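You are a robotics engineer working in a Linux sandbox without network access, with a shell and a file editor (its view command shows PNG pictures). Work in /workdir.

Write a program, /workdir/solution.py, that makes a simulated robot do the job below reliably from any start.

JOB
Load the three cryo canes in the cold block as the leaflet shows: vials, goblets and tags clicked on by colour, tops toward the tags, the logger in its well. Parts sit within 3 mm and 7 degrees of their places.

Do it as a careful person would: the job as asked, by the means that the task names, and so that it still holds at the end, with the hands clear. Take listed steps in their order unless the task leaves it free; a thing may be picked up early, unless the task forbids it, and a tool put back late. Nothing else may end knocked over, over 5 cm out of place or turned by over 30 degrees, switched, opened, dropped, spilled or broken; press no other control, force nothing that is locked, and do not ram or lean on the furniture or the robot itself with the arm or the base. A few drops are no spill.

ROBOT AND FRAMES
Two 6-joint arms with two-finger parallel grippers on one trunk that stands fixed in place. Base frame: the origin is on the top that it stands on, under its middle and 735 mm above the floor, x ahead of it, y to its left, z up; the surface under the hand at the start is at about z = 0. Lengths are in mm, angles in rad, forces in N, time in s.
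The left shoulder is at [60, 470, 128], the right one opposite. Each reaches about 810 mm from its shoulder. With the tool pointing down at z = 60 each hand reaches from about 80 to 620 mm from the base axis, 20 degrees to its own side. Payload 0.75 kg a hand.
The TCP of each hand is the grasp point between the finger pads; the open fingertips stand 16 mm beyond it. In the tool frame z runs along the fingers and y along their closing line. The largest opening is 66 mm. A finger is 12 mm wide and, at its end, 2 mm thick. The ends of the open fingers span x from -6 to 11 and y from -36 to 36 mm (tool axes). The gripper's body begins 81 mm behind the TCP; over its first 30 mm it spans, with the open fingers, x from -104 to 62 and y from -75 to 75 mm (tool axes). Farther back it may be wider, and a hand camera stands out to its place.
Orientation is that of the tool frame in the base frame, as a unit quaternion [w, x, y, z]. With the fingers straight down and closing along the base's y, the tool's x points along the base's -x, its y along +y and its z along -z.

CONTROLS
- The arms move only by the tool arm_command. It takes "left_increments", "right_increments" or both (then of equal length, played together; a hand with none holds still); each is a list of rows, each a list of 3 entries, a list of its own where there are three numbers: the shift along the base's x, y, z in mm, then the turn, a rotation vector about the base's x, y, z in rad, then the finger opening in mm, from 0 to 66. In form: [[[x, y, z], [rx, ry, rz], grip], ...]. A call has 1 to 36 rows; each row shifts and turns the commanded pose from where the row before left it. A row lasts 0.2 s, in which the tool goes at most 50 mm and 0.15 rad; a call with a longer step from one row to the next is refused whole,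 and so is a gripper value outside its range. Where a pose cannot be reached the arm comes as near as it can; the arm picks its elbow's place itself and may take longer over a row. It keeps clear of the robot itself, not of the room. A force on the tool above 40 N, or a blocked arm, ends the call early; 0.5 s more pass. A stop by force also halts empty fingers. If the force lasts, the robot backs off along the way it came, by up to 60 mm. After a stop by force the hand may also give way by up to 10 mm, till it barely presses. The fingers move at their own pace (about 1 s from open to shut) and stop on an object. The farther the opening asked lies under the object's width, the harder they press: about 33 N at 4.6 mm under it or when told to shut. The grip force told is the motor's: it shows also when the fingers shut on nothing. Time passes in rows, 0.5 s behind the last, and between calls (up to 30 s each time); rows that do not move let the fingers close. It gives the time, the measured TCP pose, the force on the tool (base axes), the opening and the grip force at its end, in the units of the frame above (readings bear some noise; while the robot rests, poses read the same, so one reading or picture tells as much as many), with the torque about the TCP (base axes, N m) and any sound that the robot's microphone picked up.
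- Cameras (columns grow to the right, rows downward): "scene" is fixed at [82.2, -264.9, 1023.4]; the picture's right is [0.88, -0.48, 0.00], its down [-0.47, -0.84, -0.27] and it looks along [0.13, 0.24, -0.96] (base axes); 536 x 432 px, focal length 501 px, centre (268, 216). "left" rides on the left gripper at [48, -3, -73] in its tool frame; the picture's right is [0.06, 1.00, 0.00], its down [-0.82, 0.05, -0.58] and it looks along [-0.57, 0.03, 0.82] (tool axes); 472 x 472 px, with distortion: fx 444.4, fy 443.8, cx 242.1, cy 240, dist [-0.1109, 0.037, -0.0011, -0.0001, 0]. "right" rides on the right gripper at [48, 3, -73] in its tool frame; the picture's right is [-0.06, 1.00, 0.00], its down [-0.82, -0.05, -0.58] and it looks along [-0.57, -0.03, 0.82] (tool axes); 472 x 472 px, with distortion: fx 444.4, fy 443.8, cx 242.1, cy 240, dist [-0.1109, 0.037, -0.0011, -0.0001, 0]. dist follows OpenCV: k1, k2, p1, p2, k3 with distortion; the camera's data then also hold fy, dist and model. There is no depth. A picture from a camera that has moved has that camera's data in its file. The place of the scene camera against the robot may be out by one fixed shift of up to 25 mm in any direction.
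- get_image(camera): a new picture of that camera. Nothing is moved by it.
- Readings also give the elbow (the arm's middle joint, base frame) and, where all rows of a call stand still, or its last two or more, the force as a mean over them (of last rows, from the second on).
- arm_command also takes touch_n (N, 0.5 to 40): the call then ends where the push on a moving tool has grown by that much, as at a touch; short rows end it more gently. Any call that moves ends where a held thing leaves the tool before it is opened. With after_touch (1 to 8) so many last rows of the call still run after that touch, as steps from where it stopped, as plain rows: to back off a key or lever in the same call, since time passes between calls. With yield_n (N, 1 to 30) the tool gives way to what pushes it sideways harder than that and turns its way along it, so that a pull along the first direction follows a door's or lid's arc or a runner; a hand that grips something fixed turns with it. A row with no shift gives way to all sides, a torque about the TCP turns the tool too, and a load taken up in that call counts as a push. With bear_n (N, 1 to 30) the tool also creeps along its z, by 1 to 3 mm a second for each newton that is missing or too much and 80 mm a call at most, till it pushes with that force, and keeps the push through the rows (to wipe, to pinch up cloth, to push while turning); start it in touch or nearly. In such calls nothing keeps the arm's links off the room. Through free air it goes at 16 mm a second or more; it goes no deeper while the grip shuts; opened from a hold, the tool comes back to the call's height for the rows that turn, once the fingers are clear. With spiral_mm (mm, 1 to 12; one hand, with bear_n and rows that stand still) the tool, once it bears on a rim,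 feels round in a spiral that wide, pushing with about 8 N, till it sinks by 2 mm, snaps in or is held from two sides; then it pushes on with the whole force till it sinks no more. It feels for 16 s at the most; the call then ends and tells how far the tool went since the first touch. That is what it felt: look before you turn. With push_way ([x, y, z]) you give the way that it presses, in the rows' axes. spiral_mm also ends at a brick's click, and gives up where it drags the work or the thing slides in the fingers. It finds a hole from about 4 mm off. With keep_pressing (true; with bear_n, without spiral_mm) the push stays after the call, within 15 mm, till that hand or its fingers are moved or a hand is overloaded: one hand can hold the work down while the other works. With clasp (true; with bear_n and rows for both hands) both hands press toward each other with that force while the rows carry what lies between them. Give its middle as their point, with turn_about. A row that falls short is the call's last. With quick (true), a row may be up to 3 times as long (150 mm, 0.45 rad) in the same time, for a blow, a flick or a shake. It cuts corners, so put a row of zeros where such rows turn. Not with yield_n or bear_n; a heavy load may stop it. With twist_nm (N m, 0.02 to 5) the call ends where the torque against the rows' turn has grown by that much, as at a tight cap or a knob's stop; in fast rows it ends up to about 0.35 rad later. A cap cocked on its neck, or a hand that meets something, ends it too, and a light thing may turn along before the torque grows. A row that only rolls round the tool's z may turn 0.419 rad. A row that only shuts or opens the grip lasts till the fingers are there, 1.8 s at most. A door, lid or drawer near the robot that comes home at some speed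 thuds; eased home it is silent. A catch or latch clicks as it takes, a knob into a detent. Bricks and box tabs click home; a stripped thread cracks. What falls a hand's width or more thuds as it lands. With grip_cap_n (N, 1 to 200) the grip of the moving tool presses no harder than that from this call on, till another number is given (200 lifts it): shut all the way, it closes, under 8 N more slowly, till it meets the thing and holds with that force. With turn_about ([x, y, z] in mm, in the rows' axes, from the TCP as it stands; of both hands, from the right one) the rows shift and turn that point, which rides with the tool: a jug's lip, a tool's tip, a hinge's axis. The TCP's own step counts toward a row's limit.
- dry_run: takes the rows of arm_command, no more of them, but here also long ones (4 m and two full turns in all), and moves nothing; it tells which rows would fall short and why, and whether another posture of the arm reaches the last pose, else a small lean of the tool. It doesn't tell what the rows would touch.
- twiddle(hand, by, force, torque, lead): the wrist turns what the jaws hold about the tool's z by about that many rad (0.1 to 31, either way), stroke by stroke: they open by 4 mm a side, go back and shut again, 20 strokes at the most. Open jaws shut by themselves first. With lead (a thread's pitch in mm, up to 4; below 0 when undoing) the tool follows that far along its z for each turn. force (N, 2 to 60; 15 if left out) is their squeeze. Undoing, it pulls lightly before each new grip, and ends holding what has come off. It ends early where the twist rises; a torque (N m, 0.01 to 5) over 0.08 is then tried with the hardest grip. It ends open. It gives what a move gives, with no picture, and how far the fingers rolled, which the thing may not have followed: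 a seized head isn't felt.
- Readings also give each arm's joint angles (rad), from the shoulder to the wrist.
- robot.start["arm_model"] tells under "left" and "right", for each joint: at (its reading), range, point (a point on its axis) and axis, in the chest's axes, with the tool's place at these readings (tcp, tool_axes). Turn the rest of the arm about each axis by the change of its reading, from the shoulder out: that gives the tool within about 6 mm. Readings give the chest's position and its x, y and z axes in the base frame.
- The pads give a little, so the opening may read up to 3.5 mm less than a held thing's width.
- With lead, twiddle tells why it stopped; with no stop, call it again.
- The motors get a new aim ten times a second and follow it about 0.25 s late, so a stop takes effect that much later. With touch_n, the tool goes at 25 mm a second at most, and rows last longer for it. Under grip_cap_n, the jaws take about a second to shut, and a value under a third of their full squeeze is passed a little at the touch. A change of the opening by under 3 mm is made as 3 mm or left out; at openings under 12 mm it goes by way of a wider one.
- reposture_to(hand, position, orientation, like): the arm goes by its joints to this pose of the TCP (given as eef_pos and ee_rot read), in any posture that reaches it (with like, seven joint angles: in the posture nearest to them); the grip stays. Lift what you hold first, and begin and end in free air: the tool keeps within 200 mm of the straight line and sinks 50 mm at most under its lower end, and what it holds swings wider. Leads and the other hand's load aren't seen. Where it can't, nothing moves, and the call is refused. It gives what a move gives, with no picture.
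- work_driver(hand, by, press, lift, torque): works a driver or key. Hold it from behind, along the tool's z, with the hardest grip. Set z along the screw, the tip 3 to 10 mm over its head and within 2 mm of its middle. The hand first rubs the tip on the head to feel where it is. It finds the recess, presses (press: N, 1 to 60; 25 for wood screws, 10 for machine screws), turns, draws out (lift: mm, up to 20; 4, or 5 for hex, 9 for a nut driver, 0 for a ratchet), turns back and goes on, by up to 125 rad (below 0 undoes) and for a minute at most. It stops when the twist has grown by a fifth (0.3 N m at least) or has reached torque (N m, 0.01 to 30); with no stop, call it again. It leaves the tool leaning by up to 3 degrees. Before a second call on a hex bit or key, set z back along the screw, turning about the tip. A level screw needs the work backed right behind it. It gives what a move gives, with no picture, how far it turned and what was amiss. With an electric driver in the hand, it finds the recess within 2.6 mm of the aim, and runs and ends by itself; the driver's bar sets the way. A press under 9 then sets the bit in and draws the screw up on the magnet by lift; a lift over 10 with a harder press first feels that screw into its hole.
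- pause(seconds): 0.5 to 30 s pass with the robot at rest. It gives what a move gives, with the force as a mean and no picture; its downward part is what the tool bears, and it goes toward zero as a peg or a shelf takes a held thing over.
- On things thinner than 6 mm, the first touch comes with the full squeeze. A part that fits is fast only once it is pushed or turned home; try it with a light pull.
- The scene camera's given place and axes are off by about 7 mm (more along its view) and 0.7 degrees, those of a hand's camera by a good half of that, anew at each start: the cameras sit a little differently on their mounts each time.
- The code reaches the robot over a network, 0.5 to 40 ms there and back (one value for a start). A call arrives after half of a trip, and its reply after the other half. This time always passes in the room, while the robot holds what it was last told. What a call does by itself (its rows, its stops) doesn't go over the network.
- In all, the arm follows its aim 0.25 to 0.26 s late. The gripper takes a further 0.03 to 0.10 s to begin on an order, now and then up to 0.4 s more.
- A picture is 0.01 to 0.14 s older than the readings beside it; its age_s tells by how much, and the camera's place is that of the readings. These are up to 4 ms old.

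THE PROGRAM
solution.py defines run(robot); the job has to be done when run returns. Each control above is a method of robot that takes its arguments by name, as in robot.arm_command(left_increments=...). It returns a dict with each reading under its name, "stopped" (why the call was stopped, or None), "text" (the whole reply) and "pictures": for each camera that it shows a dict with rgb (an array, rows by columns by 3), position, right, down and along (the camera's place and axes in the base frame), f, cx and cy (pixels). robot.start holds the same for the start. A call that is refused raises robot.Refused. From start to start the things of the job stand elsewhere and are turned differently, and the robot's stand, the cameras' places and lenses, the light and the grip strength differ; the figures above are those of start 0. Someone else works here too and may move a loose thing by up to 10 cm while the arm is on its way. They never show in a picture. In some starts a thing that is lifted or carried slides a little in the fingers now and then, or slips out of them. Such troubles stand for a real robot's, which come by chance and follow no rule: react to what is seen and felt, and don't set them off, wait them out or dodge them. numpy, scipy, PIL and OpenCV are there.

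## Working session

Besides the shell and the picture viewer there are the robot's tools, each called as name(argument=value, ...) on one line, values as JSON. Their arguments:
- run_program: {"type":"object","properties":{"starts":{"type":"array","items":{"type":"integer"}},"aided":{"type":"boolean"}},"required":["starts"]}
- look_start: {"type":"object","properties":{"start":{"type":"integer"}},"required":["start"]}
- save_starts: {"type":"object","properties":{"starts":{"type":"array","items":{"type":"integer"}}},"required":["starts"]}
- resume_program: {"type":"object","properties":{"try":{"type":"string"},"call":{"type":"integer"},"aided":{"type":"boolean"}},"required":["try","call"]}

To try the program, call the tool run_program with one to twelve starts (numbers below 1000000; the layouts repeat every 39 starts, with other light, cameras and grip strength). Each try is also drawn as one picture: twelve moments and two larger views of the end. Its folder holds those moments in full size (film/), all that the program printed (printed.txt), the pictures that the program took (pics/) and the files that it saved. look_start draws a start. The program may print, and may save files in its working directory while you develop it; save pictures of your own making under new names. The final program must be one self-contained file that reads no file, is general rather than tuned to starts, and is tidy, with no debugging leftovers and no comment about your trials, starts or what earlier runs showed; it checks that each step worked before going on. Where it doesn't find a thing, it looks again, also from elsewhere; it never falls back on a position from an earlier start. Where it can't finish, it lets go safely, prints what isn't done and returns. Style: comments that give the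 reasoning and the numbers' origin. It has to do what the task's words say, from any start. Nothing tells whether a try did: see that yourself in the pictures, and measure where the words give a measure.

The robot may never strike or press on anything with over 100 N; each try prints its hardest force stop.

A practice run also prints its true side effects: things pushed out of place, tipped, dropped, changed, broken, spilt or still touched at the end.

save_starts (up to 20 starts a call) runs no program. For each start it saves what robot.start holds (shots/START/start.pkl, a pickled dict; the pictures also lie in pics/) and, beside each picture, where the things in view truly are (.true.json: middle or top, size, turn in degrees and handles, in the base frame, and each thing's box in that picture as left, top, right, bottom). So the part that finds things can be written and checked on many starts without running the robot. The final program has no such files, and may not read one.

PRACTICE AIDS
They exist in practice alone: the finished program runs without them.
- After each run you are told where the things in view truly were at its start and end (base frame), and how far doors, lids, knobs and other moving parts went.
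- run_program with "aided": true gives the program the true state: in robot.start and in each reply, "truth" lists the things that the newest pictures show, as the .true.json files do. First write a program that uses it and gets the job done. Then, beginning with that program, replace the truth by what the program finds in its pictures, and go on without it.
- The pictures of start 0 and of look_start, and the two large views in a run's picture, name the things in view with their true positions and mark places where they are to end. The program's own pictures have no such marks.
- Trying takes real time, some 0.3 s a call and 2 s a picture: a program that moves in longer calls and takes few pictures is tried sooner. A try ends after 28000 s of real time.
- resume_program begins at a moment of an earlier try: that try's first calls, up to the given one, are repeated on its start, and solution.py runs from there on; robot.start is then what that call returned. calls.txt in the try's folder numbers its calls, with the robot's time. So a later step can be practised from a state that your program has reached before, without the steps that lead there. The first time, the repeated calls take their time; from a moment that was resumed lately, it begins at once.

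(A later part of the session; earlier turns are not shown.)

```bash
cd /workdir; cat src/10_head.py src/20_arm.py
```

```text
"""Load three cryo canes in the cold block as the leaflet shows.

All poses are 4 x 4 matrices in the kit's frame: z up from the table, the lanes along y with their
colour marks toward +y, x away from the robot. Lengths are in mm, angles in rad, forces in N.

The arms' readings are degrees off the truth, so every hand picture is matched against a model of
the kit, and each match corrects a model of that arm's errors. The sizes of the kit and its parts
were measured by matching this model to hand pictures taken from many sides.
"""
import itertools

import cv2
import numpy as np
from scipy.linalg import block_diag
from scipy.ndimage import gaussian_filter1d, maximum_filter1d
from scipy.spatial.transform import Rotation


# ---------------------------------------------------------------- geometry

def rot_x(a):
    c, s = np.cos(a), np.sin(a)
    return np.array([[1.0, 0, 0], [0, c, -s], [0, s, c]])


def rot_y(a):
    c, s = np.cos(a), np.sin(a)
    return np.array([[c, 0, s], [0, 1.0, 0], [-s, 0, c]])


def rot_z(a):
    c, s = np.cos(a), np.sin(a)
    return np.array([[c, -s, 0], [s, c, 0], [0, 0, 1.0]])


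def pose(place=(0, 0, 0), turn=None):
    T = np.eye(4)
    T[:3, 3] = place
    if turn is not None:
        T[:3, :3] = turn
    return T


def inverse(T):
    return pose(-T[:3, :3].T @ T[:3, 3], T[:3, :3].T)


def apply(T, points):
    return np.asarray(points, float) @ T[:3, :3].T + T[:3, 3]


def nudge(T, step):
    """T shifted by step[:3] and turned about its own origin by the rotation vector step[3:]."""
    return pose(T[:3, 3] + step[:3], cv2.Rodrigues(np.array(step[3:], float))[0] @ T[:3, :3])


def gap(A, B):
    """The step that nudges B to A."""
    return np.r_[A[:3, 3] - B[:3, 3], Rotation.from_matrix(A[:3, :3] @ B[:3, :3].T).as_rotvec()]


def raised(T, height):
    return pose((0, 0, height)) @ T


def unit(v):
    return v / (np.linalg.norm(v, axis=-1, keepdims=True) + 1e-12)


def spread(mm, degrees):
    """Covariance of a pose step from standard deviations (one for all axes, or one each)."""
    return np.diag(np.r_[np.ones(3) * mm, np.ones(3) * np.radians(degrees)] ** 2)


def hand_turn(yaw, lean=0.0):
    """Fingers down, the camera looking along the heading yaw, the tips leaning that way by lean."""
    return rot_z(yaw) @ rot_y(np.pi - lean)


class Trouble(Exception):
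    """A step did not work out; the caller looks again and retries."""


# ---------------------------------------------------------------- the arms

SIDES = {'left': -1.0, 'right': 1.0}
# Link lengths and joint ranges as robot.start["arm_model"] gives them.
UPPER_ARM = np.array([59.55, 0.0, 300.0])
FOREARM, HAND = 300.0, 199.7
LOWEST = np.array([-3.054, -1.815, 0.035, -3.054, -1.83, -3.054])
HIGHEST = np.array([3.054, 1.222, 3.107, 3.054, 2.199, 3.054])
# Planned postures stay clear of the stops, the stretched elbow and the straight wrist, and do not
# put the elbow out behind the table, where no camera looks.
PLAN_LOWEST = np.array([-1.6, -0.7, 0.55, -2.6, 0.2, -2.97])
PLAN_HIGHEST = np.array([1.9, 1.15, 2.85, 2.6, 2.12, 2.97])
# "The hand's pose" is always that of the point midway between the fingertips, with the tool's axes.
TIP = pose((3.6, 0, 16.2))
# Joint stiffness in N m per rad, from the force that a commanded overshoot makes on the block.
STIFFNESS = np.array([90.0, 400.0, 360.0, 22.0, 60.0, 22.0])
# Beyond this distance from its shoulder's axis, no pose of the hand meets the robot.
SHOULDER_ROOM = 250.0
# A joint breaks loose and stops again within about this much of where it is sent.
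JUDDER = np.array([2.4, 2.6, 3.0, 2.7, 3.6, 3.5]) * 1e-3


def shoulder(side):
    return np.array([60.0, -470.0 * side, 128.0])


def chain(side, q):
    """The TCP's pose, the joints' axes and a point on each, in the base frame."""
    turn = rot_z(side * q[0])
    upper = turn @ rot_y(q[1])
    fore = upper @ rot_y(q[2])
    roll = fore @ rot_z(side * q[3])
    tool = roll @ rot_y(q[4]) @ rot_z(side * q[5])
    root = shoulder(side)
    elbow = root + upper @ UPPER_ARM
    wrist = elbow + FOREARM * fore[:, 2]
    axes = np.array([side * turn[:, 2], turn[:, 1], turn[:, 1],
                     side * fore[:, 2], roll[:, 1], side * tool[:, 2]])
    points = np.array([root, root, elbow, wrist, wrist, wrist])
    return pose(wrist + HAND * tool[:, 2], tool), axes, points


def joints_for(side, tcp):
    """The elbow-up posture for a pose of the TCP, or None if it is out of reach."""
    wrist = tcp[:3, 3] - HAND * tcp[:3, 2] - shoulder(side)
    upper, crank = np.linalg.norm(UPPER_ARM), np.arctan2(UPPER_ARM[0], UPPER_ARM[2])
    cosine = (wrist @ wrist - upper ** 2 - FOREARM ** 2) / (2 * upper * FOREARM)
    if abs(cosine) > 1:
        return None
    bend, heading = np.arccos(cosine), np.arctan2(wrist[1], wrist[0])
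    lift = (np.arctan2(np.hypot(wrist[0], wrist[1]), wrist[2]) - crank
            - np.arctan2(FOREARM * np.sin(bend), upper + FOREARM * cosine))
    rest = (rot_z(heading) @ rot_y(lift + bend + crank)).T @ tcp[:3, :3]
    return np.array([side * heading, lift, bend + crank, side * np.arctan2(rest[1, 2], rest[0, 2]),
                     np.arccos(np.clip(rest[2, 2], -1, 1)), side * np.arctan2(rest[2, 1], -rest[2, 0])])


def jacobian(side, q, at=TIP):
    tcp, axes, points = chain(side, q)
    return np.r_[np.cross(axes, (tcp @ at)[:3, 3] - points).T, axes.T]


def weight_torques(side, q):
    """Rough torques of the arm's own weight (N m); only their trend with the posture matters."""
    tcp, axes, points = chain(side, q)
    masses = np.array([points[2], points[3], points[3] + 110 * tcp[:3, 2]])
    newtons = np.array([[8, 7, 9]] * 2 + [[0, 7, 9]] + [[0, 0, 9]] * 3)
    levers = np.einsum('jm,jmc->jc', newtons, masses[None] - points[:, None]) / 1000
    return levers[:, 0] * axes[:, 1] - levers[:, 1] * axes[:, 0]


class Calibration:
    """Kalman filter for where each hand truly is in the kit's frame, given its joint readings.

    The state is the robot's pose and, for each arm, six groups of six: the error of its foot, the
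    joints' offsets, gain errors and flex under weight, the error of the hand's seat, and a local
    rest that fades as the arm moves on.
    """
    USUAL = np.array([0.7, 0.2, 1.8, 0.0, 1.2, 0.0])
    LOCAL = spread(0.9, 0.25)
    FADE = 0.6  # joint travel over which the local rest is forgotten

    def __init__(self, base, doubt):
        self.base = base
        per_arm = block_diag(spread(1.5, 0.2), np.diag(np.array([10, 20, 25, 45, 45, 45]) ** 2 / 1e6),
                             np.eye(6) * 0.006 ** 2, np.diag(np.array([0, 1, 1.5, 3, 3, 0]) ** 2 / 1e6),
                             spread(1.5, 0.5), self.LOCAL)
        self.cov = block_diag(doubt, per_arm, per_arm)
        self.state = np.zeros(len(self.cov))
        self.last_seen = {}

    @staticmethod
    def rows(side):
        return np.r_[0:6, np.arange(36) + (6 if side < 0 else 42)]

    def hand(self, side, q, state=None):
        state = self.state[self.rows(side)] if state is None else state
        robot, foot, offset, gain, flex, seat, local = state.reshape(7, 6)
        true_q = q + offset + gain * (q - self.USUAL) + flex * weight_torques(side, q)
        root = pose(shoulder(side))
        hand = nudge(root, foot) @ inverse(root) @ chain(side, true_q)[0] @ nudge(TIP, seat)
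        return nudge(nudge(self.base, robot) @ hand, local)

    def expect(self, side, q, mount):
        """The camera's expected pose, its covariance, and its slope in the state."""
        local = self.rows(side)[-6:]
        keep = np.exp(-(np.linalg.norm((q - self.last_seen.get(side, q)) * [1, 1, 1, .4, .4, .3])
                        / self.FADE) ** 1.5)
        self.last_seen[side] = q.copy()
        self.state[local] *= keep
        self.cov[local] *= keep
        self.cov[:, local] *= keep
        self.cov[np.ix_(local, local)] += (1 - keep ** 2) * self.LOCAL + spread(0.25, 0.06)
        rows = self.rows(side)
        camera = self.hand(side, q) @ mount
        slope = np.zeros((6, len(self.state)))
        for row, step in zip(rows, np.eye(len(rows)) * 1e-5):
            slope[:, row] = gap(self.hand(side, q, self.state[rows] + step) @ mount, camera) * 1e5
        return camera, slope @ self.cov @ slope.T, slope

    def correct(self, side, q, mount, slope, camera, cov):
        """Take over a camera pose and covariance that were fitted with expect()'s as the prior."""
        prior = slope @ self.cov @ slope.T
        gain = self.cov @ slope.T @ np.linalg.inv(prior)
        for _ in range(3):
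            self.state += gain @ gap(camera, self.hand(side, q) @ mount)
        self.cov -= gain @ (prior - cov) @ gain.T
        self.cov = (self.cov + self.cov.T) / 2


class Arm:
    """One arm. The robot takes only steps of its commanded pose, so that pose is tracked here.

    A soft joint with friction rests behind its command: by its sag, plus or minus a dead band,
    depending on the way it last moved. Both grow with its load and are learned from each free move.
    """

    def __init__(self, robot, name):
        self.robot, self.name, self.side = robot, name, SIDES[name]
        self.calibration = None
        self.mount = None
        self.grip = 66.0
        self.load = None  # the part in the fingers
        self.hold = None  # its pose in the hand's frame
        self.width = None  # its width between the fingers
        self.clicked = False
        self.read(robot.start)
        self.first_tcp, self.first_opening = chain(self.side, self.q)[0], self.opening
        self.command = self.q.copy()
        # Per joint, in mrad: constant, sag per N m, dead band, dead band per N m.
        self.lag_terms = np.array([[0, 0, 3, 0], [0, -2.2, 5.5, 1.1], [0, -1.7, 4.5, 0.8],
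                                   [0, -8, 2.2, 0], [0, -8, 3.5, 0], [0, 0, 2.5, 0]], float)
        self.lag_cov = np.tile(np.diag([1.5, 0.7, 0.8, 0.25]) ** 2, (6, 1, 1))

    def read(self, reply):
        self.reply = reply
        self.clicked |= any(sound in str(reply.get('heard')) for sound in ('snap', 'click'))
        q = np.delete(np.array(reply[self.name + '_joint angles'], float), 2)
        # The TCP's place is given more finely than the joint angles are, so let it refine them.
        J = jacobian(self.side, q, np.eye(4))[:3]
        miss = np.array(reply[self.name + '_eef_pos']) - chain(self.side, q)[0][:3, 3]
        self.q = q + J.T @ np.linalg.solve(J @ J.T + 2e4 * np.eye(3), miss)
        self.opening = float(reply[self.name + '_opening'])
        self.force = np.array(reply.get(self.name + '_mean force', reply[self.name + '_contact_force']))

    def hand(self, q=None):
        return self.calibration.hand(self.side, self.q if q is None else q)

    def root(self):
        return apply(self.calibration.base, shoulder(self.side))

    def holds(self):
        """Whether the fingers are shut on something as wide as the load; the pads give by about 1.3 mm."""
        return abs(self.opening + 1.3 - self.width) < 2.5

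    def posture(self, hand):
        """The joint readings at which the hand truly has this pose, or None if there are none."""
        base = nudge(self.calibration.base, self.calibration.state[:6])
        tcp = inverse(base) @ hand @ inverse(TIP)
        for _ in range(3):
            q = joints_for(self.side, tcp)
            if q is None:
                return None
            tcp = tcp @ TIP @ inverse(self.hand(q)) @ hand @ inverse(TIP)
        q = joints_for(self.side, tcp)
        if q is None or np.any(q < LOWEST + 0.03) or np.any(q > HIGHEST - 0.03):
            return None
        # The elbow, some 50 mm thick each way, keeps 30 mm from the wall.
        return q if apply(base, chain(self.side, q)[2][2])[1] > SIDE_WALL + 80 else None

    def allows(self, postures):
        """Whether the robot, which keeps clear of its own shoulder, would go through these postures."""
        tcps = [chain(self.side, q)[0] for q in [self.command, *postures[::-1][::len(postures) // 36 + 1][::-1]]]
        if min(np.linalg.norm((tcp[:3, 3] - shoulder(self.side))[:2]) for tcp in tcps[1:]) > SHOULDER_ROOM:
            return True
        rows = [[step[:3].tolist(), step[3:].tolist(), self.grip] for step in map(gap, tcps[1:], tcps)]
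        return f'{self.name} hand would fall short' not in self.robot.dry_run(**{self.name + '_increments': rows})

    def allows_pose(self, hand, opening):
        """Whether the hand can come down to this pose with that opening, with 6 mm to spare for its lag."""
        away = (hand[:3, 3] - self.root()) * [1, 1, 0]
        if np.linalg.norm(away) > SHOULDER_ROOM:
            return True
        # The robot answers for the fingers as they are now; wider ones are like a hand that is nearer.
        nearer = pose(-unit(away) * (6 + (opening - self.opening) / 2 * abs(unit(away) @ hand[:3, 1])))
        down = [self.posture(raised(nearer @ hand, up)) for up in (max(0, 190 - hand[2, 3]), 50, 25, 0)]
        if any(q is None for q in down):
            return False
        return self.allows([*np.linspace(self.command, down[0], 9)[1:], *down[1:]])

    def lag_basis(self, q, way):
        load = weight_torques(self.side, q)
        return np.c_[np.ones(6), load, way, way * np.abs(load)]

    def lag(self, q, way):
        return (self.lag_basis(q, way) * self.lag_terms).sum(1) / 1000

    def learn_lag(self, moved):
        basis = self.lag_basis(self.q, np.sign(moved))
        surprise = 1000 * (self.command - self.q - self.lag(self.q, np.sign(moved)))
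        for j in np.flatnonzero((np.abs(moved) > 0.012) & (np.abs(surprise) < 20)):
            cov = self.lag_cov[j] + np.diag([0.15, 0.02, 0.05, 0.01]) ** 2
            gain = cov @ basis[j] / (basis[j] @ cov @ basis[j] + (1000 * JUDDER[j]) ** 2)
            self.lag_terms[j] += gain * surprise[j]
            self.lag_cov[j] = cov - np.outer(gain, basis[j] @ cov)

    def anchor(self, q):
        """Make the commanded pose known: this control sets it outright."""
        tcp = chain(self.side, q)[0]
        turn = np.roll(Rotation.from_matrix(tcp[:3, :3]).as_quat(), 1)
        self.read(self.robot.reposture_to(hand=self.name, position=tcp[:3, 3].tolist(),
                                          orientation=turn.tolist(), like=np.insert(q, 2, 0).tolist()))
        self.command = q.copy()

    def send(self, commands, rest=0):
        """Step the command through these postures, one row each unless a row would be too long."""
        rows, last = [], self.command
        for command in commands:
            command = np.clip(command, LOWEST + 0.005, HIGHEST - 0.005)
            for count in itertools.count(1):
                tcps = [chain(self.side, last + (command - last) * k / count)[0] for k in range(count + 1)]
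                steps = np.array([gap(b, a) for a, b in zip(tcps, tcps[1:])])
                if (np.linalg.norm(steps.reshape(-1, 2, 3), axis=2) < [45, 0.145]).all():
                    break
            rows += [[step[:3].tolist(), step[3:].tolist(), self.grip] for step in steps]
            last = command
        rows += [[[0, 0, 0], [0, 0, 0], self.grip]] * rest
        for first in range(0, len(rows), 36):
            self.read(self.robot.arm_command(**{self.name + '_increments': rows[first:first + 36]}))
            stopped = self.reply['stopped']
            if stopped or f'{self.name} hand out of reach' in self.reply['text']:
                # The robot has then changed the commanded pose by itself.
                self.command = self.unloaded()
                self.anchor(self.command)
                raise Trouble(f'the {self.name} arm {stopped or "fell short"}')
        self.command = last

    def follow(self, postures, rest=0):
        """Move through these joint readings, with each joint commanded ahead by its lag."""
        q, command, commands, moved = self.q, self.command, [], np.zeros(6)
        for goal in postures:
            moving = np.abs(goal - q) > 1e-3
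            way = np.sign(goal - q)
            if not commands:
                # Take up most of the dead bands first, so that all joints start together.
                ready = q + self.lag(q, 0.6 * way)
                commands.append(np.where(moving & (way * (ready - command) > 0), ready, command))
            command = np.where(moving, goal + self.lag(goal, way), command)
            moved = np.where(moving, goal - q + moved * (np.sign(moved) == way), moved)
            q = np.where(moving, goal, q)
            commands.append(command)
        self.send(commands, rest)
        return moved

    def slide(self, goal, step=12.0, free=True, rest=0):
        """Move the hand to goal along a straight line, about step mm a row."""
        start = self.hand()
        way = gap(goal, start)
        count = int(max(np.linalg.norm(way[:3]) / step, np.linalg.norm(way[3:]) / 0.1)) + 1
        postures = [self.posture(nudge(start, way * (k + 1) / count)) for k in range(count)]
        if any(q is None for q in postures):
            raise Trouble(f'out of the {self.name} arm\'s reach')
        moved = self.follow(postures, rest)
        if free:
            self.learn_lag(moved)

    def settle(self, goal, points, within, tries=10, height=0.2):
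        """Trim the pose till these points of the hand's frame are within so many mm of their aims.

        Their height counts only by the given share. Every joint that moves adds its judder, so
        only those are moved that are worth it.
        """
        weights = np.tile([1, 1, height], len(points)) / np.sqrt(len(points))
        for attempt in range(tries + 1):
            here = apply(self.hand(), points)
            error = np.r_[weights * (apply(goal, points) - here).ravel(), 12 * gap(goal, self.hand())[3:]]
            if np.linalg.norm(error) < within or attempt == tries:
                return np.linalg.norm(error)
            turn = self.calibration.base[:3, :3]
            J = np.r_[weights[:, None] * np.concatenate([turn @ jacobian(self.side, self.q, TIP @ pose(point))[:3]
                                                         for point in points]),
                      12 * turn @ jacobian(self.side, self.q)[3:]]
            best = np.inf
            for chosen in itertools.product((0, 1), repeat=6):
                if any(chosen):
                    part = J * chosen
                    trial = np.linalg.solve(part.T @ part + 1000 * np.eye(6), part.T @ error)
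                    cost = np.sum((error - J @ trial) ** 2) + 0.5 * np.sum((part * JUDDER) ** 2) + 1000 * trial @ trial
                    if cost < best:
                        best, step = cost, trial
            if best > 0.9 * error @ error:
                return np.linalg.norm(error)
            way = np.sign(step)
            # A joint that stuck short of its aim is pushed on by at least what it still lacks.
            push = np.maximum(way * (self.q + step + self.lag(self.q, way) - self.command), np.abs(step))
            self.send([self.command + way * push])

        self.grip = float(opening)
        self.send([], rest=1)

    def press(self, newtons):
        """Press straight down till the reading reaches that force, or something clicks."""
        for _ in range(9):
            # The robot stops at a reading of 40 N in all, and friction shows in it sideways too.
            lacking = min(newtons - self.force[2], 36.5 - np.linalg.norm(self.force))
            if self.clicked or lacking < 1.5:
                return
            beyond = jacobian(self.side, self.q)[2] * -min(lacking, 12) / 1000 / STIFFNESS
            # Joints that last moved the other way have their dead band to cross first.
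            way = np.clip(beyond / 0.004, -1, 1)
            slack = np.maximum(np.sign(way) * (self.q + self.lag(self.q, way) - self.command), 0) * np.sign(way)
            self.send([self.command + slack + beyond / 2, self.command + slack + beyond], rest=3)

    def press_home(self, newtons):
        """From a touch: press with that force or till a click, and ease off again to the touch."""
        touch = self.command
        try:
            self.press(newtons)
        except Trouble:
            return  # a stop by force has eased off already
        self.send([(self.command + touch) / 2, touch], rest=1)

    def unloaded(self):
        """The command that neither pushes nor lifts: as if the hand had just sunk to here."""
        way = np.linalg.lstsq(jacobian(self.side, self.q), [0, 0, -1.0, 0, 0, 0], rcond=None)[0]
        return self.q + self.lag(self.q, np.clip(way * 2e3, -1, 1))

    def relax(self):
        self.send([self.unloaded()], rest=1)
```

```bash
cd /workdir; cat src/30_model.py; cat src/60_room.py
```

```text
# ---------------------------------------------------------------- shapes of things

# Typical colour of each material, lit from above and from the side, as seen in white light. The
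# step between two of them tells which way an edge in a picture should run.
PALETTE = {
    'table': ((185, 185, 182), (185, 185, 182)), 'mat': ((106, 118, 123), (70, 80, 85)),
    'steel': ((155, 160, 165), (90, 98, 106)), 'hole': ((70, 72, 80), (70, 72, 80)),
    'white': ((205, 205, 202), (140, 140, 138)), 'paper': ((185, 185, 182), (185, 185, 182)),
    'red cane': ((190, 75, 68), (120, 25, 22)), 'red': ((175, 35, 30), (150, 28, 24)),
    'blue cane': ((80, 125, 190), (22, 50, 125)), 'blue': ((30, 70, 160), (24, 55, 135)),
    'green cane': ((80, 165, 110), (20, 90, 45)), 'green': ((30, 125, 55), (22, 100, 42)),
    'tube': ((190, 192, 190), (175, 178, 176)), 'pink': ((200, 150, 160), (185, 135, 145)),
    'lid': ((60, 60, 62), (60, 60, 62)), 'black': ((35, 35, 36), (22, 22, 22)),
    'yellow': ((160, 135, 30), (150, 125, 25))}
MATERIAL = {name: i for i, name in enumerate(PALETTE)}
SHADES = np.array(list(PALETTE.values()), float)
HUES = RED, BLUE, GREEN, YELLOW, PINK, BLACK, GREY = range(7)
HUE = dict(zip(('red', 'blue', 'green', 'yellow', 'pink', 'black'), HUES))
HUE_OF = np.array([HUE.get(name.split()[0], GREY) for name in PALETTE])
# How well each hue bears out each material: glare pales red to pink, blur leaves a pink fringe
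# round red, and deep shade turns anything black.
AGREE = np.eye(len(HUES))[HUE_OF]
AGREE[:, BLACK] = np.maximum(AGREE[:, BLACK], 0.5)
AGREE[HUE_OF == RED, PINK] = 0.7
AGREE[MATERIAL['pink'], [RED, BLACK]] = 0.3, 0.0
AGREE[MATERIAL['white'], PINK], AGREE[MATERIAL['lid'], BLACK] = 0.7, 1.0


def box(material, xs, ys, zs, top_xs=None, top_ys=None):
    """A box by its corners; a smaller top makes a chamfer."""
    corners = []
    for (x0, x1), (y0, y1), z in ((sorted(xs), sorted(ys), zs[0]),
                                  (sorted(top_xs or xs), sorted(top_ys or ys), zs[1])):
        corners += [[x0, y0, z], [x1, y0, z], [x1, y1, z], [x0, y1, z]]
    return MATERIAL[material], corners


def rod(material, radius, z0, z1, x=0.0, y=0.0):
    return MATERIAL[material], x, y, z0, z1, radius


class Shape:
    """Boxes and rods (along z), with samples of their edges and the means to cast rays on them."""
    BOX_EDGES = [(i + a, (i + 1) % 4 + a) for i in range(4) for a in (0, 4)] + [(i, i + 4) for i in range(4)]

    def __init__(self, boxes=(), rods=()):
        self.rods = list(rods)
        self.materials = np.array([material for material, _ in boxes], int)
        corners = np.array([corners for _, corners in boxes], float).reshape(-1, 8, 3)
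        sides = unit(np.cross(corners[:, [1, 2, 3, 0]] - corners[:, :4], corners[:, 4:] - corners[:, :4]))
        self.normals = np.concatenate([sides, np.tile([[0, 0, -1.0], [0, 0, 1]], (len(corners), 1, 1))], 1)
        self.offsets = (self.normals * corners[:, [0, 1, 2, 3, 0, 4]]).sum(2)
        self.low, self.high = corners.min(1), corners.max(1)
        edges = []
        for a, b in ((c[i], c[j]) for c in corners for i, j in self.BOX_EDGES):
            length = np.linalg.norm(b - a)
            if length > 2.4:
                edges.append(self.line(a, b, 2.5 if length < 40 else 5.0))
        for _, x, y, z0, z1, radius in self.rods:
            a = np.linspace(0, 2 * np.pi, int(max(12, 4 * radius)), endpoint=False)
            cos, sin, one = np.cos(a), np.sin(a), np.ones(len(a))
            edges += [np.c_[x + radius * cos, y + radius * sin, z * one, -sin, cos, 0 * one, radius * one]
                      for z in (z0, z1)]
        self.fixed_edges = np.concatenate(edges)
        self.bounds = np.array([self.fixed_edges[:, :3].min(0), self.fixed_edges[:, :3].max(0)])
        self.reach = np.linalg.norm(np.abs(self.bounds).max(0))

    @staticmethod
    def line(a, b, step):
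        """Rows of: point, direction, length of the whole edge."""
        length = np.linalg.norm(b - a)
        count = int(np.ceil(length / step))
        along = (np.arange(count)[:, None] + 0.5) / count
        return np.c_[a + along * (b - a), np.tile(np.r_[(b - a) / length, length], (count, 1))]

    def edges(self, eye):
        edges = [self.fixed_edges]
        for _, x, y, z0, z1, radius in self.rods:
            toward = np.arctan2(eye[1] - y, eye[0] - x)
            aside = np.arccos(min(radius / np.hypot(eye[0] - x, eye[1] - y), 1))
            for a in (toward - aside, toward + aside):
                foot = np.array([x + radius * np.cos(a), y + radius * np.sin(a), z0])
                edges.append(self.line(foot, foot + [0, 0, z1 - z0], 1.6))
        return np.concatenate(edges)

    def cast(self, eye, rays):
        """Distance, material and normal of each ray's first hit."""
        depth = np.full(len(rays), np.inf)
        material, normal = np.zeros(len(rays), int), np.zeros((len(rays), 3))
        rays = np.where(np.abs(rays) < 1e-9, 1e-9, rays)
        if len(self.low):
            middles = (self.low + self.high) / 2 - eye
            radii = np.linalg.norm(self.high - self.low, axis=1) / 2
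            ray, which = np.nonzero((middles ** 2).sum(1) - (rays @ middles.T) ** 2 < radii ** 2)
            facing = np.einsum('nfc,nc->nf', self.normals[which], rays[ray])
            facing[np.abs(facing) < 1e-9] = 1e-9
            planes = (self.offsets - self.normals @ eye)[which] / facing
            entries = np.where(facing < 0, planes, -np.inf)
            face, entry = entries.argmax(1), entries.max(1)
            hit = np.flatnonzero((entry > 0) & (entry < np.where(facing > 0, planes, np.inf).min(1)))
            hit = hit[np.argsort(-entry[hit])]  # the nearest is written last
            depth[ray[hit]] = entry[hit]
            material[ray[hit]] = self.materials[which[hit]]
            normal[ray[hit]] = self.normals[which[hit], face[hit]]
        for made_of, x, y, z0, z1, radius in self.rods:
            start = eye[:2] - [x, y]
            a, b = (rays[:, :2] ** 2).sum(1), rays[:, :2] @ start
            root = np.sqrt(np.maximum(b * b - a * (start @ start - radius ** 2), 0))
            ends = np.sort(np.array([[z0], [z1]]) / rays[:, 2] - eye[2] / rays[:, 2], axis=0)
            entry = np.maximum((-b - root) / a, ends[0])
            hit = (entry < np.minimum((root - b) / a, ends[1])) & (entry > 0) & (entry < depth)
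            on_side = (entry > ends[0])[hit, None]
            depth[hit], material[hit] = entry[hit], made_of
            normal[hit, :2] = (start + rays[hit, :2] * entry[hit, None]) / radius * on_side
            normal[hit, 2:] = -np.sign(rays[hit, 2:]) * ~on_side
        return depth, material, normal

    def distance(self, points, enough):
        """Distance of each point from the shape, up to enough and below zero inside; chamfers are left out."""
        nearest = np.full(len(points), float(enough))
        near = ((self.low < points.max(0) + enough) & (self.high > points.min(0) - enough)).all(1)
        if near.any():
            out = np.maximum(self.low[near] - points[:, None], points[:, None] - self.high[near])
            nearest = (np.linalg.norm(np.maximum(out, 0), axis=2) + np.minimum(out.max(2), 0)).min(1, initial=enough)
        for _, x, y, z0, z1, radius in self.rods:
            out = np.c_[np.hypot(points[:, 0] - x, points[:, 1] - y) - radius,
                        np.maximum(z0 - points[:, 2], points[:, 2] - z1)]
            nearest = np.minimum(nearest, np.linalg.norm(np.maximum(out, 0), axis=1) + np.minimum(out.max(1), 0))
        return nearest


class Body:
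    def __init__(self, shape, at=None):
        self.shape = shape
        self.pose = np.eye(4) if at is None else at.copy()


# ---------------------------------------------------------------- the kit

MAT_TOP, BLOCK_TOP = 8.0, 30.0
LANES = {'red': 205.0, 'blue': 241.0, 'green': 277.0}  # x of each lane's middle
LANE_Y = 20.0
WELL = (308.0, -105.0)
RACK = {'red': -225.0, 'blue': -265.0, 'green': -185.0}  # y at which the canes come, on two rails
RACK_X, RAIL_TOP = 325.0, 16.0
# A cane's frame: x toward its stud, z up from its underside.
STRIP, STUD_X, STUD_TOP = 1.5, 136.0, 9.5
VIAL_SEATS = (98.0, 45.0, -8.0, -61.0, -114.0)
GOBLET_SEATS = (60.0, -68.0)
VIAL_PRONGS, GOBLET_PRONGS, PRONG_TOP = 17.5, 40.0, 11.5
TUBE_RADIUS = 6.3


def kit_shape():
    # The mat's and the block's edges are rounded, so they show a millimetre inside their sizes.
    boxes = [box('mat', (170.8, 479), (-359.3, 398.7), (0, MAT_TOP)),
             box('steel', (183.9, 322.1), (-139, 179), (MAT_TOP, BLOCK_TOP))]
    for colour, x in LANES.items():
        rim = (BLOCK_TOP - 0.01, BLOCK_TOP + 2.8)
        for s in (-1, 1):
            end = LANE_Y + s * 145.9
            boxes += [box('steel', (x + s * 8.9, x + s * 12.25), (LANE_Y - 147.3, LANE_Y + 147.3), rim,
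                          top_xs=(x + s * 10.35, x + s * 12.25)),
                      box('steel', (x - 12.25, x + 12.25), (end, end + s * 3.3), rim,
                          top_ys=(end + s * 1.4, end + s * 3.3))]
        boxes.append(box(colour, (x - 11, x + 11), (170.7, 178.7), (BLOCK_TOP, BLOCK_TOP + 0.5)))
    boxes += [box('white', (x - 4.9, x + 4.9), (-284.7, -165.3), (MAT_TOP, RAIL_TOP)) for x in (235, 415)]
    # Chocks for ten vials and two goblets.
    for a, b in itertools.product((-1, 1), repeat=2):
        chock = (MAT_TOP, MAT_TOP + 6.7)
        for x, y in itertools.product(range(230, 399, 42), (235, 315)):
            boxes.append(box('white', (x + b * 7, x + b * 9.7), (y + a * 15.1, y + a * 20.9), chock))
        for x in (257, 397):
            boxes.append(box('white', (x + a * 37.1, x + a * 42.9), (-315 + b * 7, -315 + b * 9.7), chock))
    top = BLOCK_TOP + 11.5
    return Shape(boxes, [rod('steel', 12.7, BLOCK_TOP, top, *WELL), rod('hole', 10, top - 0.1, top + 0.01, *WELL)])


def cane_shape(colour):
    material = colour + ' cane'
    seats, prongs, stop = ((GOBLET_SEATS, GOBLET_PRONGS, 60.4) if colour == 'green'
                           else (VIAL_SEATS, VIAL_PRONGS, 24.75))
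    boxes = [box(material, (-145, 145), (-8.55, 8.55), (0, STRIP))]
    for x, a in itertools.product(seats, (-1, 1)):
        xs = (x + a * prongs - 2.9, x + a * prongs + 2.9)
        for b in (-1, 1):
            boxes += [box(material, xs, (b * 6.8, b * 8.55), (STRIP - 0.01, 10.35)),
                      box(material, xs, (b * 6.8, b * 8.55), (10.35, PRONG_TOP), top_ys=(b * 7.7, b * 8.55))]
        boxes.append(box(material, (x + a * stop, x + a * (stop + 1.7)), (-5.15, 5.15), (STRIP - 0.01, 5.75),
                         top_xs=(x + a * (stop + 1.1), x + a * (stop + 1.7))))
    return Shape(boxes, [rod(material, 2.87, STRIP, STUD_TOP, STUD_X)])


def round_shape(kind, colour):
    """Vials, goblets, tags and the logger: z runs along the axis from the middle toward the top."""
    return Shape(rods={
        'vial': [rod(colour, 6.4, 12.5, 23.5), rod('tube', 6.3, -8.6, 12.5), rod('pink', 6.3, -19.7, -8.6),
                 rod('tube', 6.3, -23.3, -19.7)],
        'goblet': [rod(colour, 6.3, -58.8, 45), rod('tube', 5.3, 45, 59)],
        'tag': [rod(colour, 7.9, -7, 5.8), rod(colour, 6.9, 5.8, 7), rod('white', 4.6, 7, 7.1)],
        'logger': [rod('steel', 9, -23, -6), rod('black', 9, -6, 11.7), rod('yellow', 9, 11.7, 17.3),
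                   rod('black', 9, 17.3, 22.4), rod('lid', 8.6, 22.4, 23)]}[kind])


def leaflet(middle, slack):
    """A card that leans back by 30 degrees behind the mat, taken as a solid wedge and wider by the slack."""
    wedge = box('paper', (0, 150), (-210 - slack, 210 + slack), (0, 312))
    return Body(Shape([wedge]), pose((496, middle, 0), rot_y(np.radians(29))))


KIT = Body(kit_shape())
LEAFLET = leaflet(0, 35)  # all the room that it may take up, till it has been seen
# The table stands in a corner: the walls begin at its far edge and at its right end.
BACK_WALL, SIDE_WALL = 700.0, -640.0
WALLS = Body(Shape([box('white', (BACK_WALL, BACK_WALL + 200), (SIDE_WALL, 1000), (0, 900)),
                    box('white', (-300, BACK_WALL), (SIDE_WALL - 200, SIDE_WALL), (0, 900))]))


class Part(Body):
    def __init__(self, kind, colour, at):
        super().__init__(PART_SHAPES[kind, colour], at)
        self.kind, self.colour = kind, colour
        self.grain = np.inf  # mm per pixel of the picture that last placed it
        self.seat = None  # the seat that it was seen to be in
        self.host = None  # the cane that it is clicked on
        self.straws = 0.0  # for a goblet, the evidence so far that its straws are at its top

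    def __str__(self):
        return self.kind if self.kind == 'logger' else f'{self.colour} {self.kind}'

    @property
    def radius(self):
        return self.shape.bounds[1, 1]

    @property
    def long_axis(self):
        return 0 if self.kind == 'cane' else 2

    @property
    def stands(self):
        return abs(self.pose[2, self.long_axis]) > 0.7

    def laid(self, middle, heading, slope=0.0):
        """Its pose when lying with its top toward that heading."""
        return pose(middle, rot_z(heading) @ rot_y((0 if self.kind == 'cane' else np.pi / 2) - slope))

    def ends(self):
        """The ends of its long axis, in its own frame."""
        return np.outer(self.shape.bounds[:, self.long_axis], np.eye(3)[self.long_axis])

    def heading(self):
        return np.arctan2(self.pose[1, self.long_axis], self.pose[0, self.long_axis])


STOCK = {**{('cane', colour): 1 for colour in LANES}, ('vial', 'red'): 5, ('vial', 'blue'): 5,
         ('goblet', 'green'): 2, **{('tag', colour): 1 for colour in LANES}, ('logger', 'yellow'): 1}
PART_SHAPES = {(kind, colour): cane_shape(colour) if kind == 'cane' else round_shape(kind, colour)
               for kind, colour in STOCK}


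# ---------------------------------------------------------------- room for the hand

def finger_points(opening):
    """Points on the fingers, which are wedges: the slopes are those of their edges in the pictures."""
    back = np.array([0, 2, 4, 7, 10, 13, 17, 22, 28, 36, 46, 58, 72, 88.0])[:, None, None]
    xs = -5 - 0.365 * back + np.linspace(0, 1, 5)[:, None] * (10 + 0.565 * back)
    ys = np.minimum(opening / 2 + 0.1 * back + np.array([0, 0.5, 1]) * (2.2 + 0.33 * back), 75)
    one = np.stack(np.broadcast_arrays(xs, ys, -back), -1).reshape(-1, 3)
    return np.r_[one, one * [1, -1, 1]]


# The gripper's body as the task gives it, kept as wide up to the wrist, and the camera on it.
BODY_POINTS = np.array([*itertools.product(np.linspace(-108, 59, 9), np.linspace(-75, 75, 8), (-97, -127, -160)),
                        *itertools.product((-50, 50), (-50, 50), (-200, -250)),
                        *itertools.product((30, 64), (-22, 0, 22), (-76, -97))], float)


def clearance(points, bodies, enough=30.0):
    """The least distance of the points from the table and the bodies, up to enough."""
    low, high = points.min(0), points.max(0)
    least = min(low[2], enough)
    for body in bodies:
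        origin = body.pose[:3, 3]
        if least >= 0 and np.linalg.norm(origin - np.clip(origin, low, high)) < body.shape.reach + least:
            local = (points - origin) @ body.pose[:3, :3]
            near = ((local > body.shape.bounds[0] - least) & (local < body.shape.bounds[1] + least)).all(1)
            if near.any():
                least = body.shape.distance(local[near], least).min()
    return least


def comfortable(q):
    return q is not None and (q > PLAN_LOWEST).all() and (q < PLAN_HIGHEST).all()


def outline_points(part):
    """Points over a part's surface, in its own frame."""
    return part.shape.edges(np.array([300.0, 0, 0]))[::3, :3]


def robot_feet(base):
    """The arms' feet and the pole between them, as the scene pictures show them."""
    rods = [rod('black', 42, 0, 900)] + [rod('black', 105, 0, 25, *shoulder(side)[:2]) for side in SIDES.values()]
    return Body(Shape(rods=rods), base)


# ---------------------------------------------------------------- ways to hold a part

def twins(part, at, tilts=(0,)):
    """The poses that are as good as this one: rolled about a round part's axis.

    A part that lies keeps its y axis level, or tilts it by so many degrees.
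    """
    if part.kind == 'cane':
        return [at]
    rolls = range(0, 360, 20) if abs(at[2, 2]) > 0.7 else [side + tilt for tilt in tilts for side in (0, 180)]
    return [at @ pose(turn=rot_z(roll)) for roll in np.radians(rolls)]


def rolled_like(part, at, like):
    """The pose at, rolled about a round part's axis to come nearest to the pose like."""
    y = at[:3, :3].T @ like[:3, 1]
    return at if part.kind == 'cane' else at @ pose(turn=rot_z(np.arctan2(-y[0], y[1])))


def grips(part):
    """Poses of the hand in the part's frame, each with the width that it grips and a cost."""
    width = 2 * part.radius
    if part.kind == 'cane':
        # The lane's rims leave no room beside the strip, so a cane is held by a pair of prongs.
        prongs = [x + a * GOBLET_PRONGS for x in GOBLET_SEATS for a in (-1, 1)] if part.colour == 'green' else \
                 [x + a * VIAL_PRONGS for x in VIAL_SEATS for a in (-1, 1)]
        return [(pose((x, 0, 5.5 + 5 * abs(np.sin(lean))), hand_turn(yaw, lean)), width, abs(x) / 25)
                for x in prongs if abs(x) < 45 for yaw in (0, np.pi) for lean in np.radians(range(-24, 25, 8))]
    # The fingertips reach 2.8 mm past the axis; a part that lies in a narrow place allows only less.
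    middle, reach = {'vial': (0, 18), 'goblet': (0, 33), 'tag': (0, 0), 'logger': (9, 9)}[part.kind]
    across = [(pose((0, 0, middle + shift), hand_turn(0, lean)) @ pose((0, 0, depth)), width, abs(shift) / 9 + extra)
              for shift in range(-reach, reach + 1, 3) for lean in np.radians(np.arange(-180, 180, 7.5))
              for depth, extra in ((2.8, 0), (1.2, 3)) if not (extra and (part.stands or shift % 6))]
    if part.stands or part.kind == 'goblet':
        return across
    # Where there is no room beside it, it can be taken by its ends.
    length = np.ptp(part.shape.bounds[:, 2])
    return across + [(pose(turn=rot_y(np.pi / 2) @ rot_z(yaw) @ rot_y(lean)) @ pose((0, 0, 1.2)), length, 5)
                     for yaw in (np.pi / 2, -np.pi / 2) for lean in np.radians(range(-24, 25, 12))]
```

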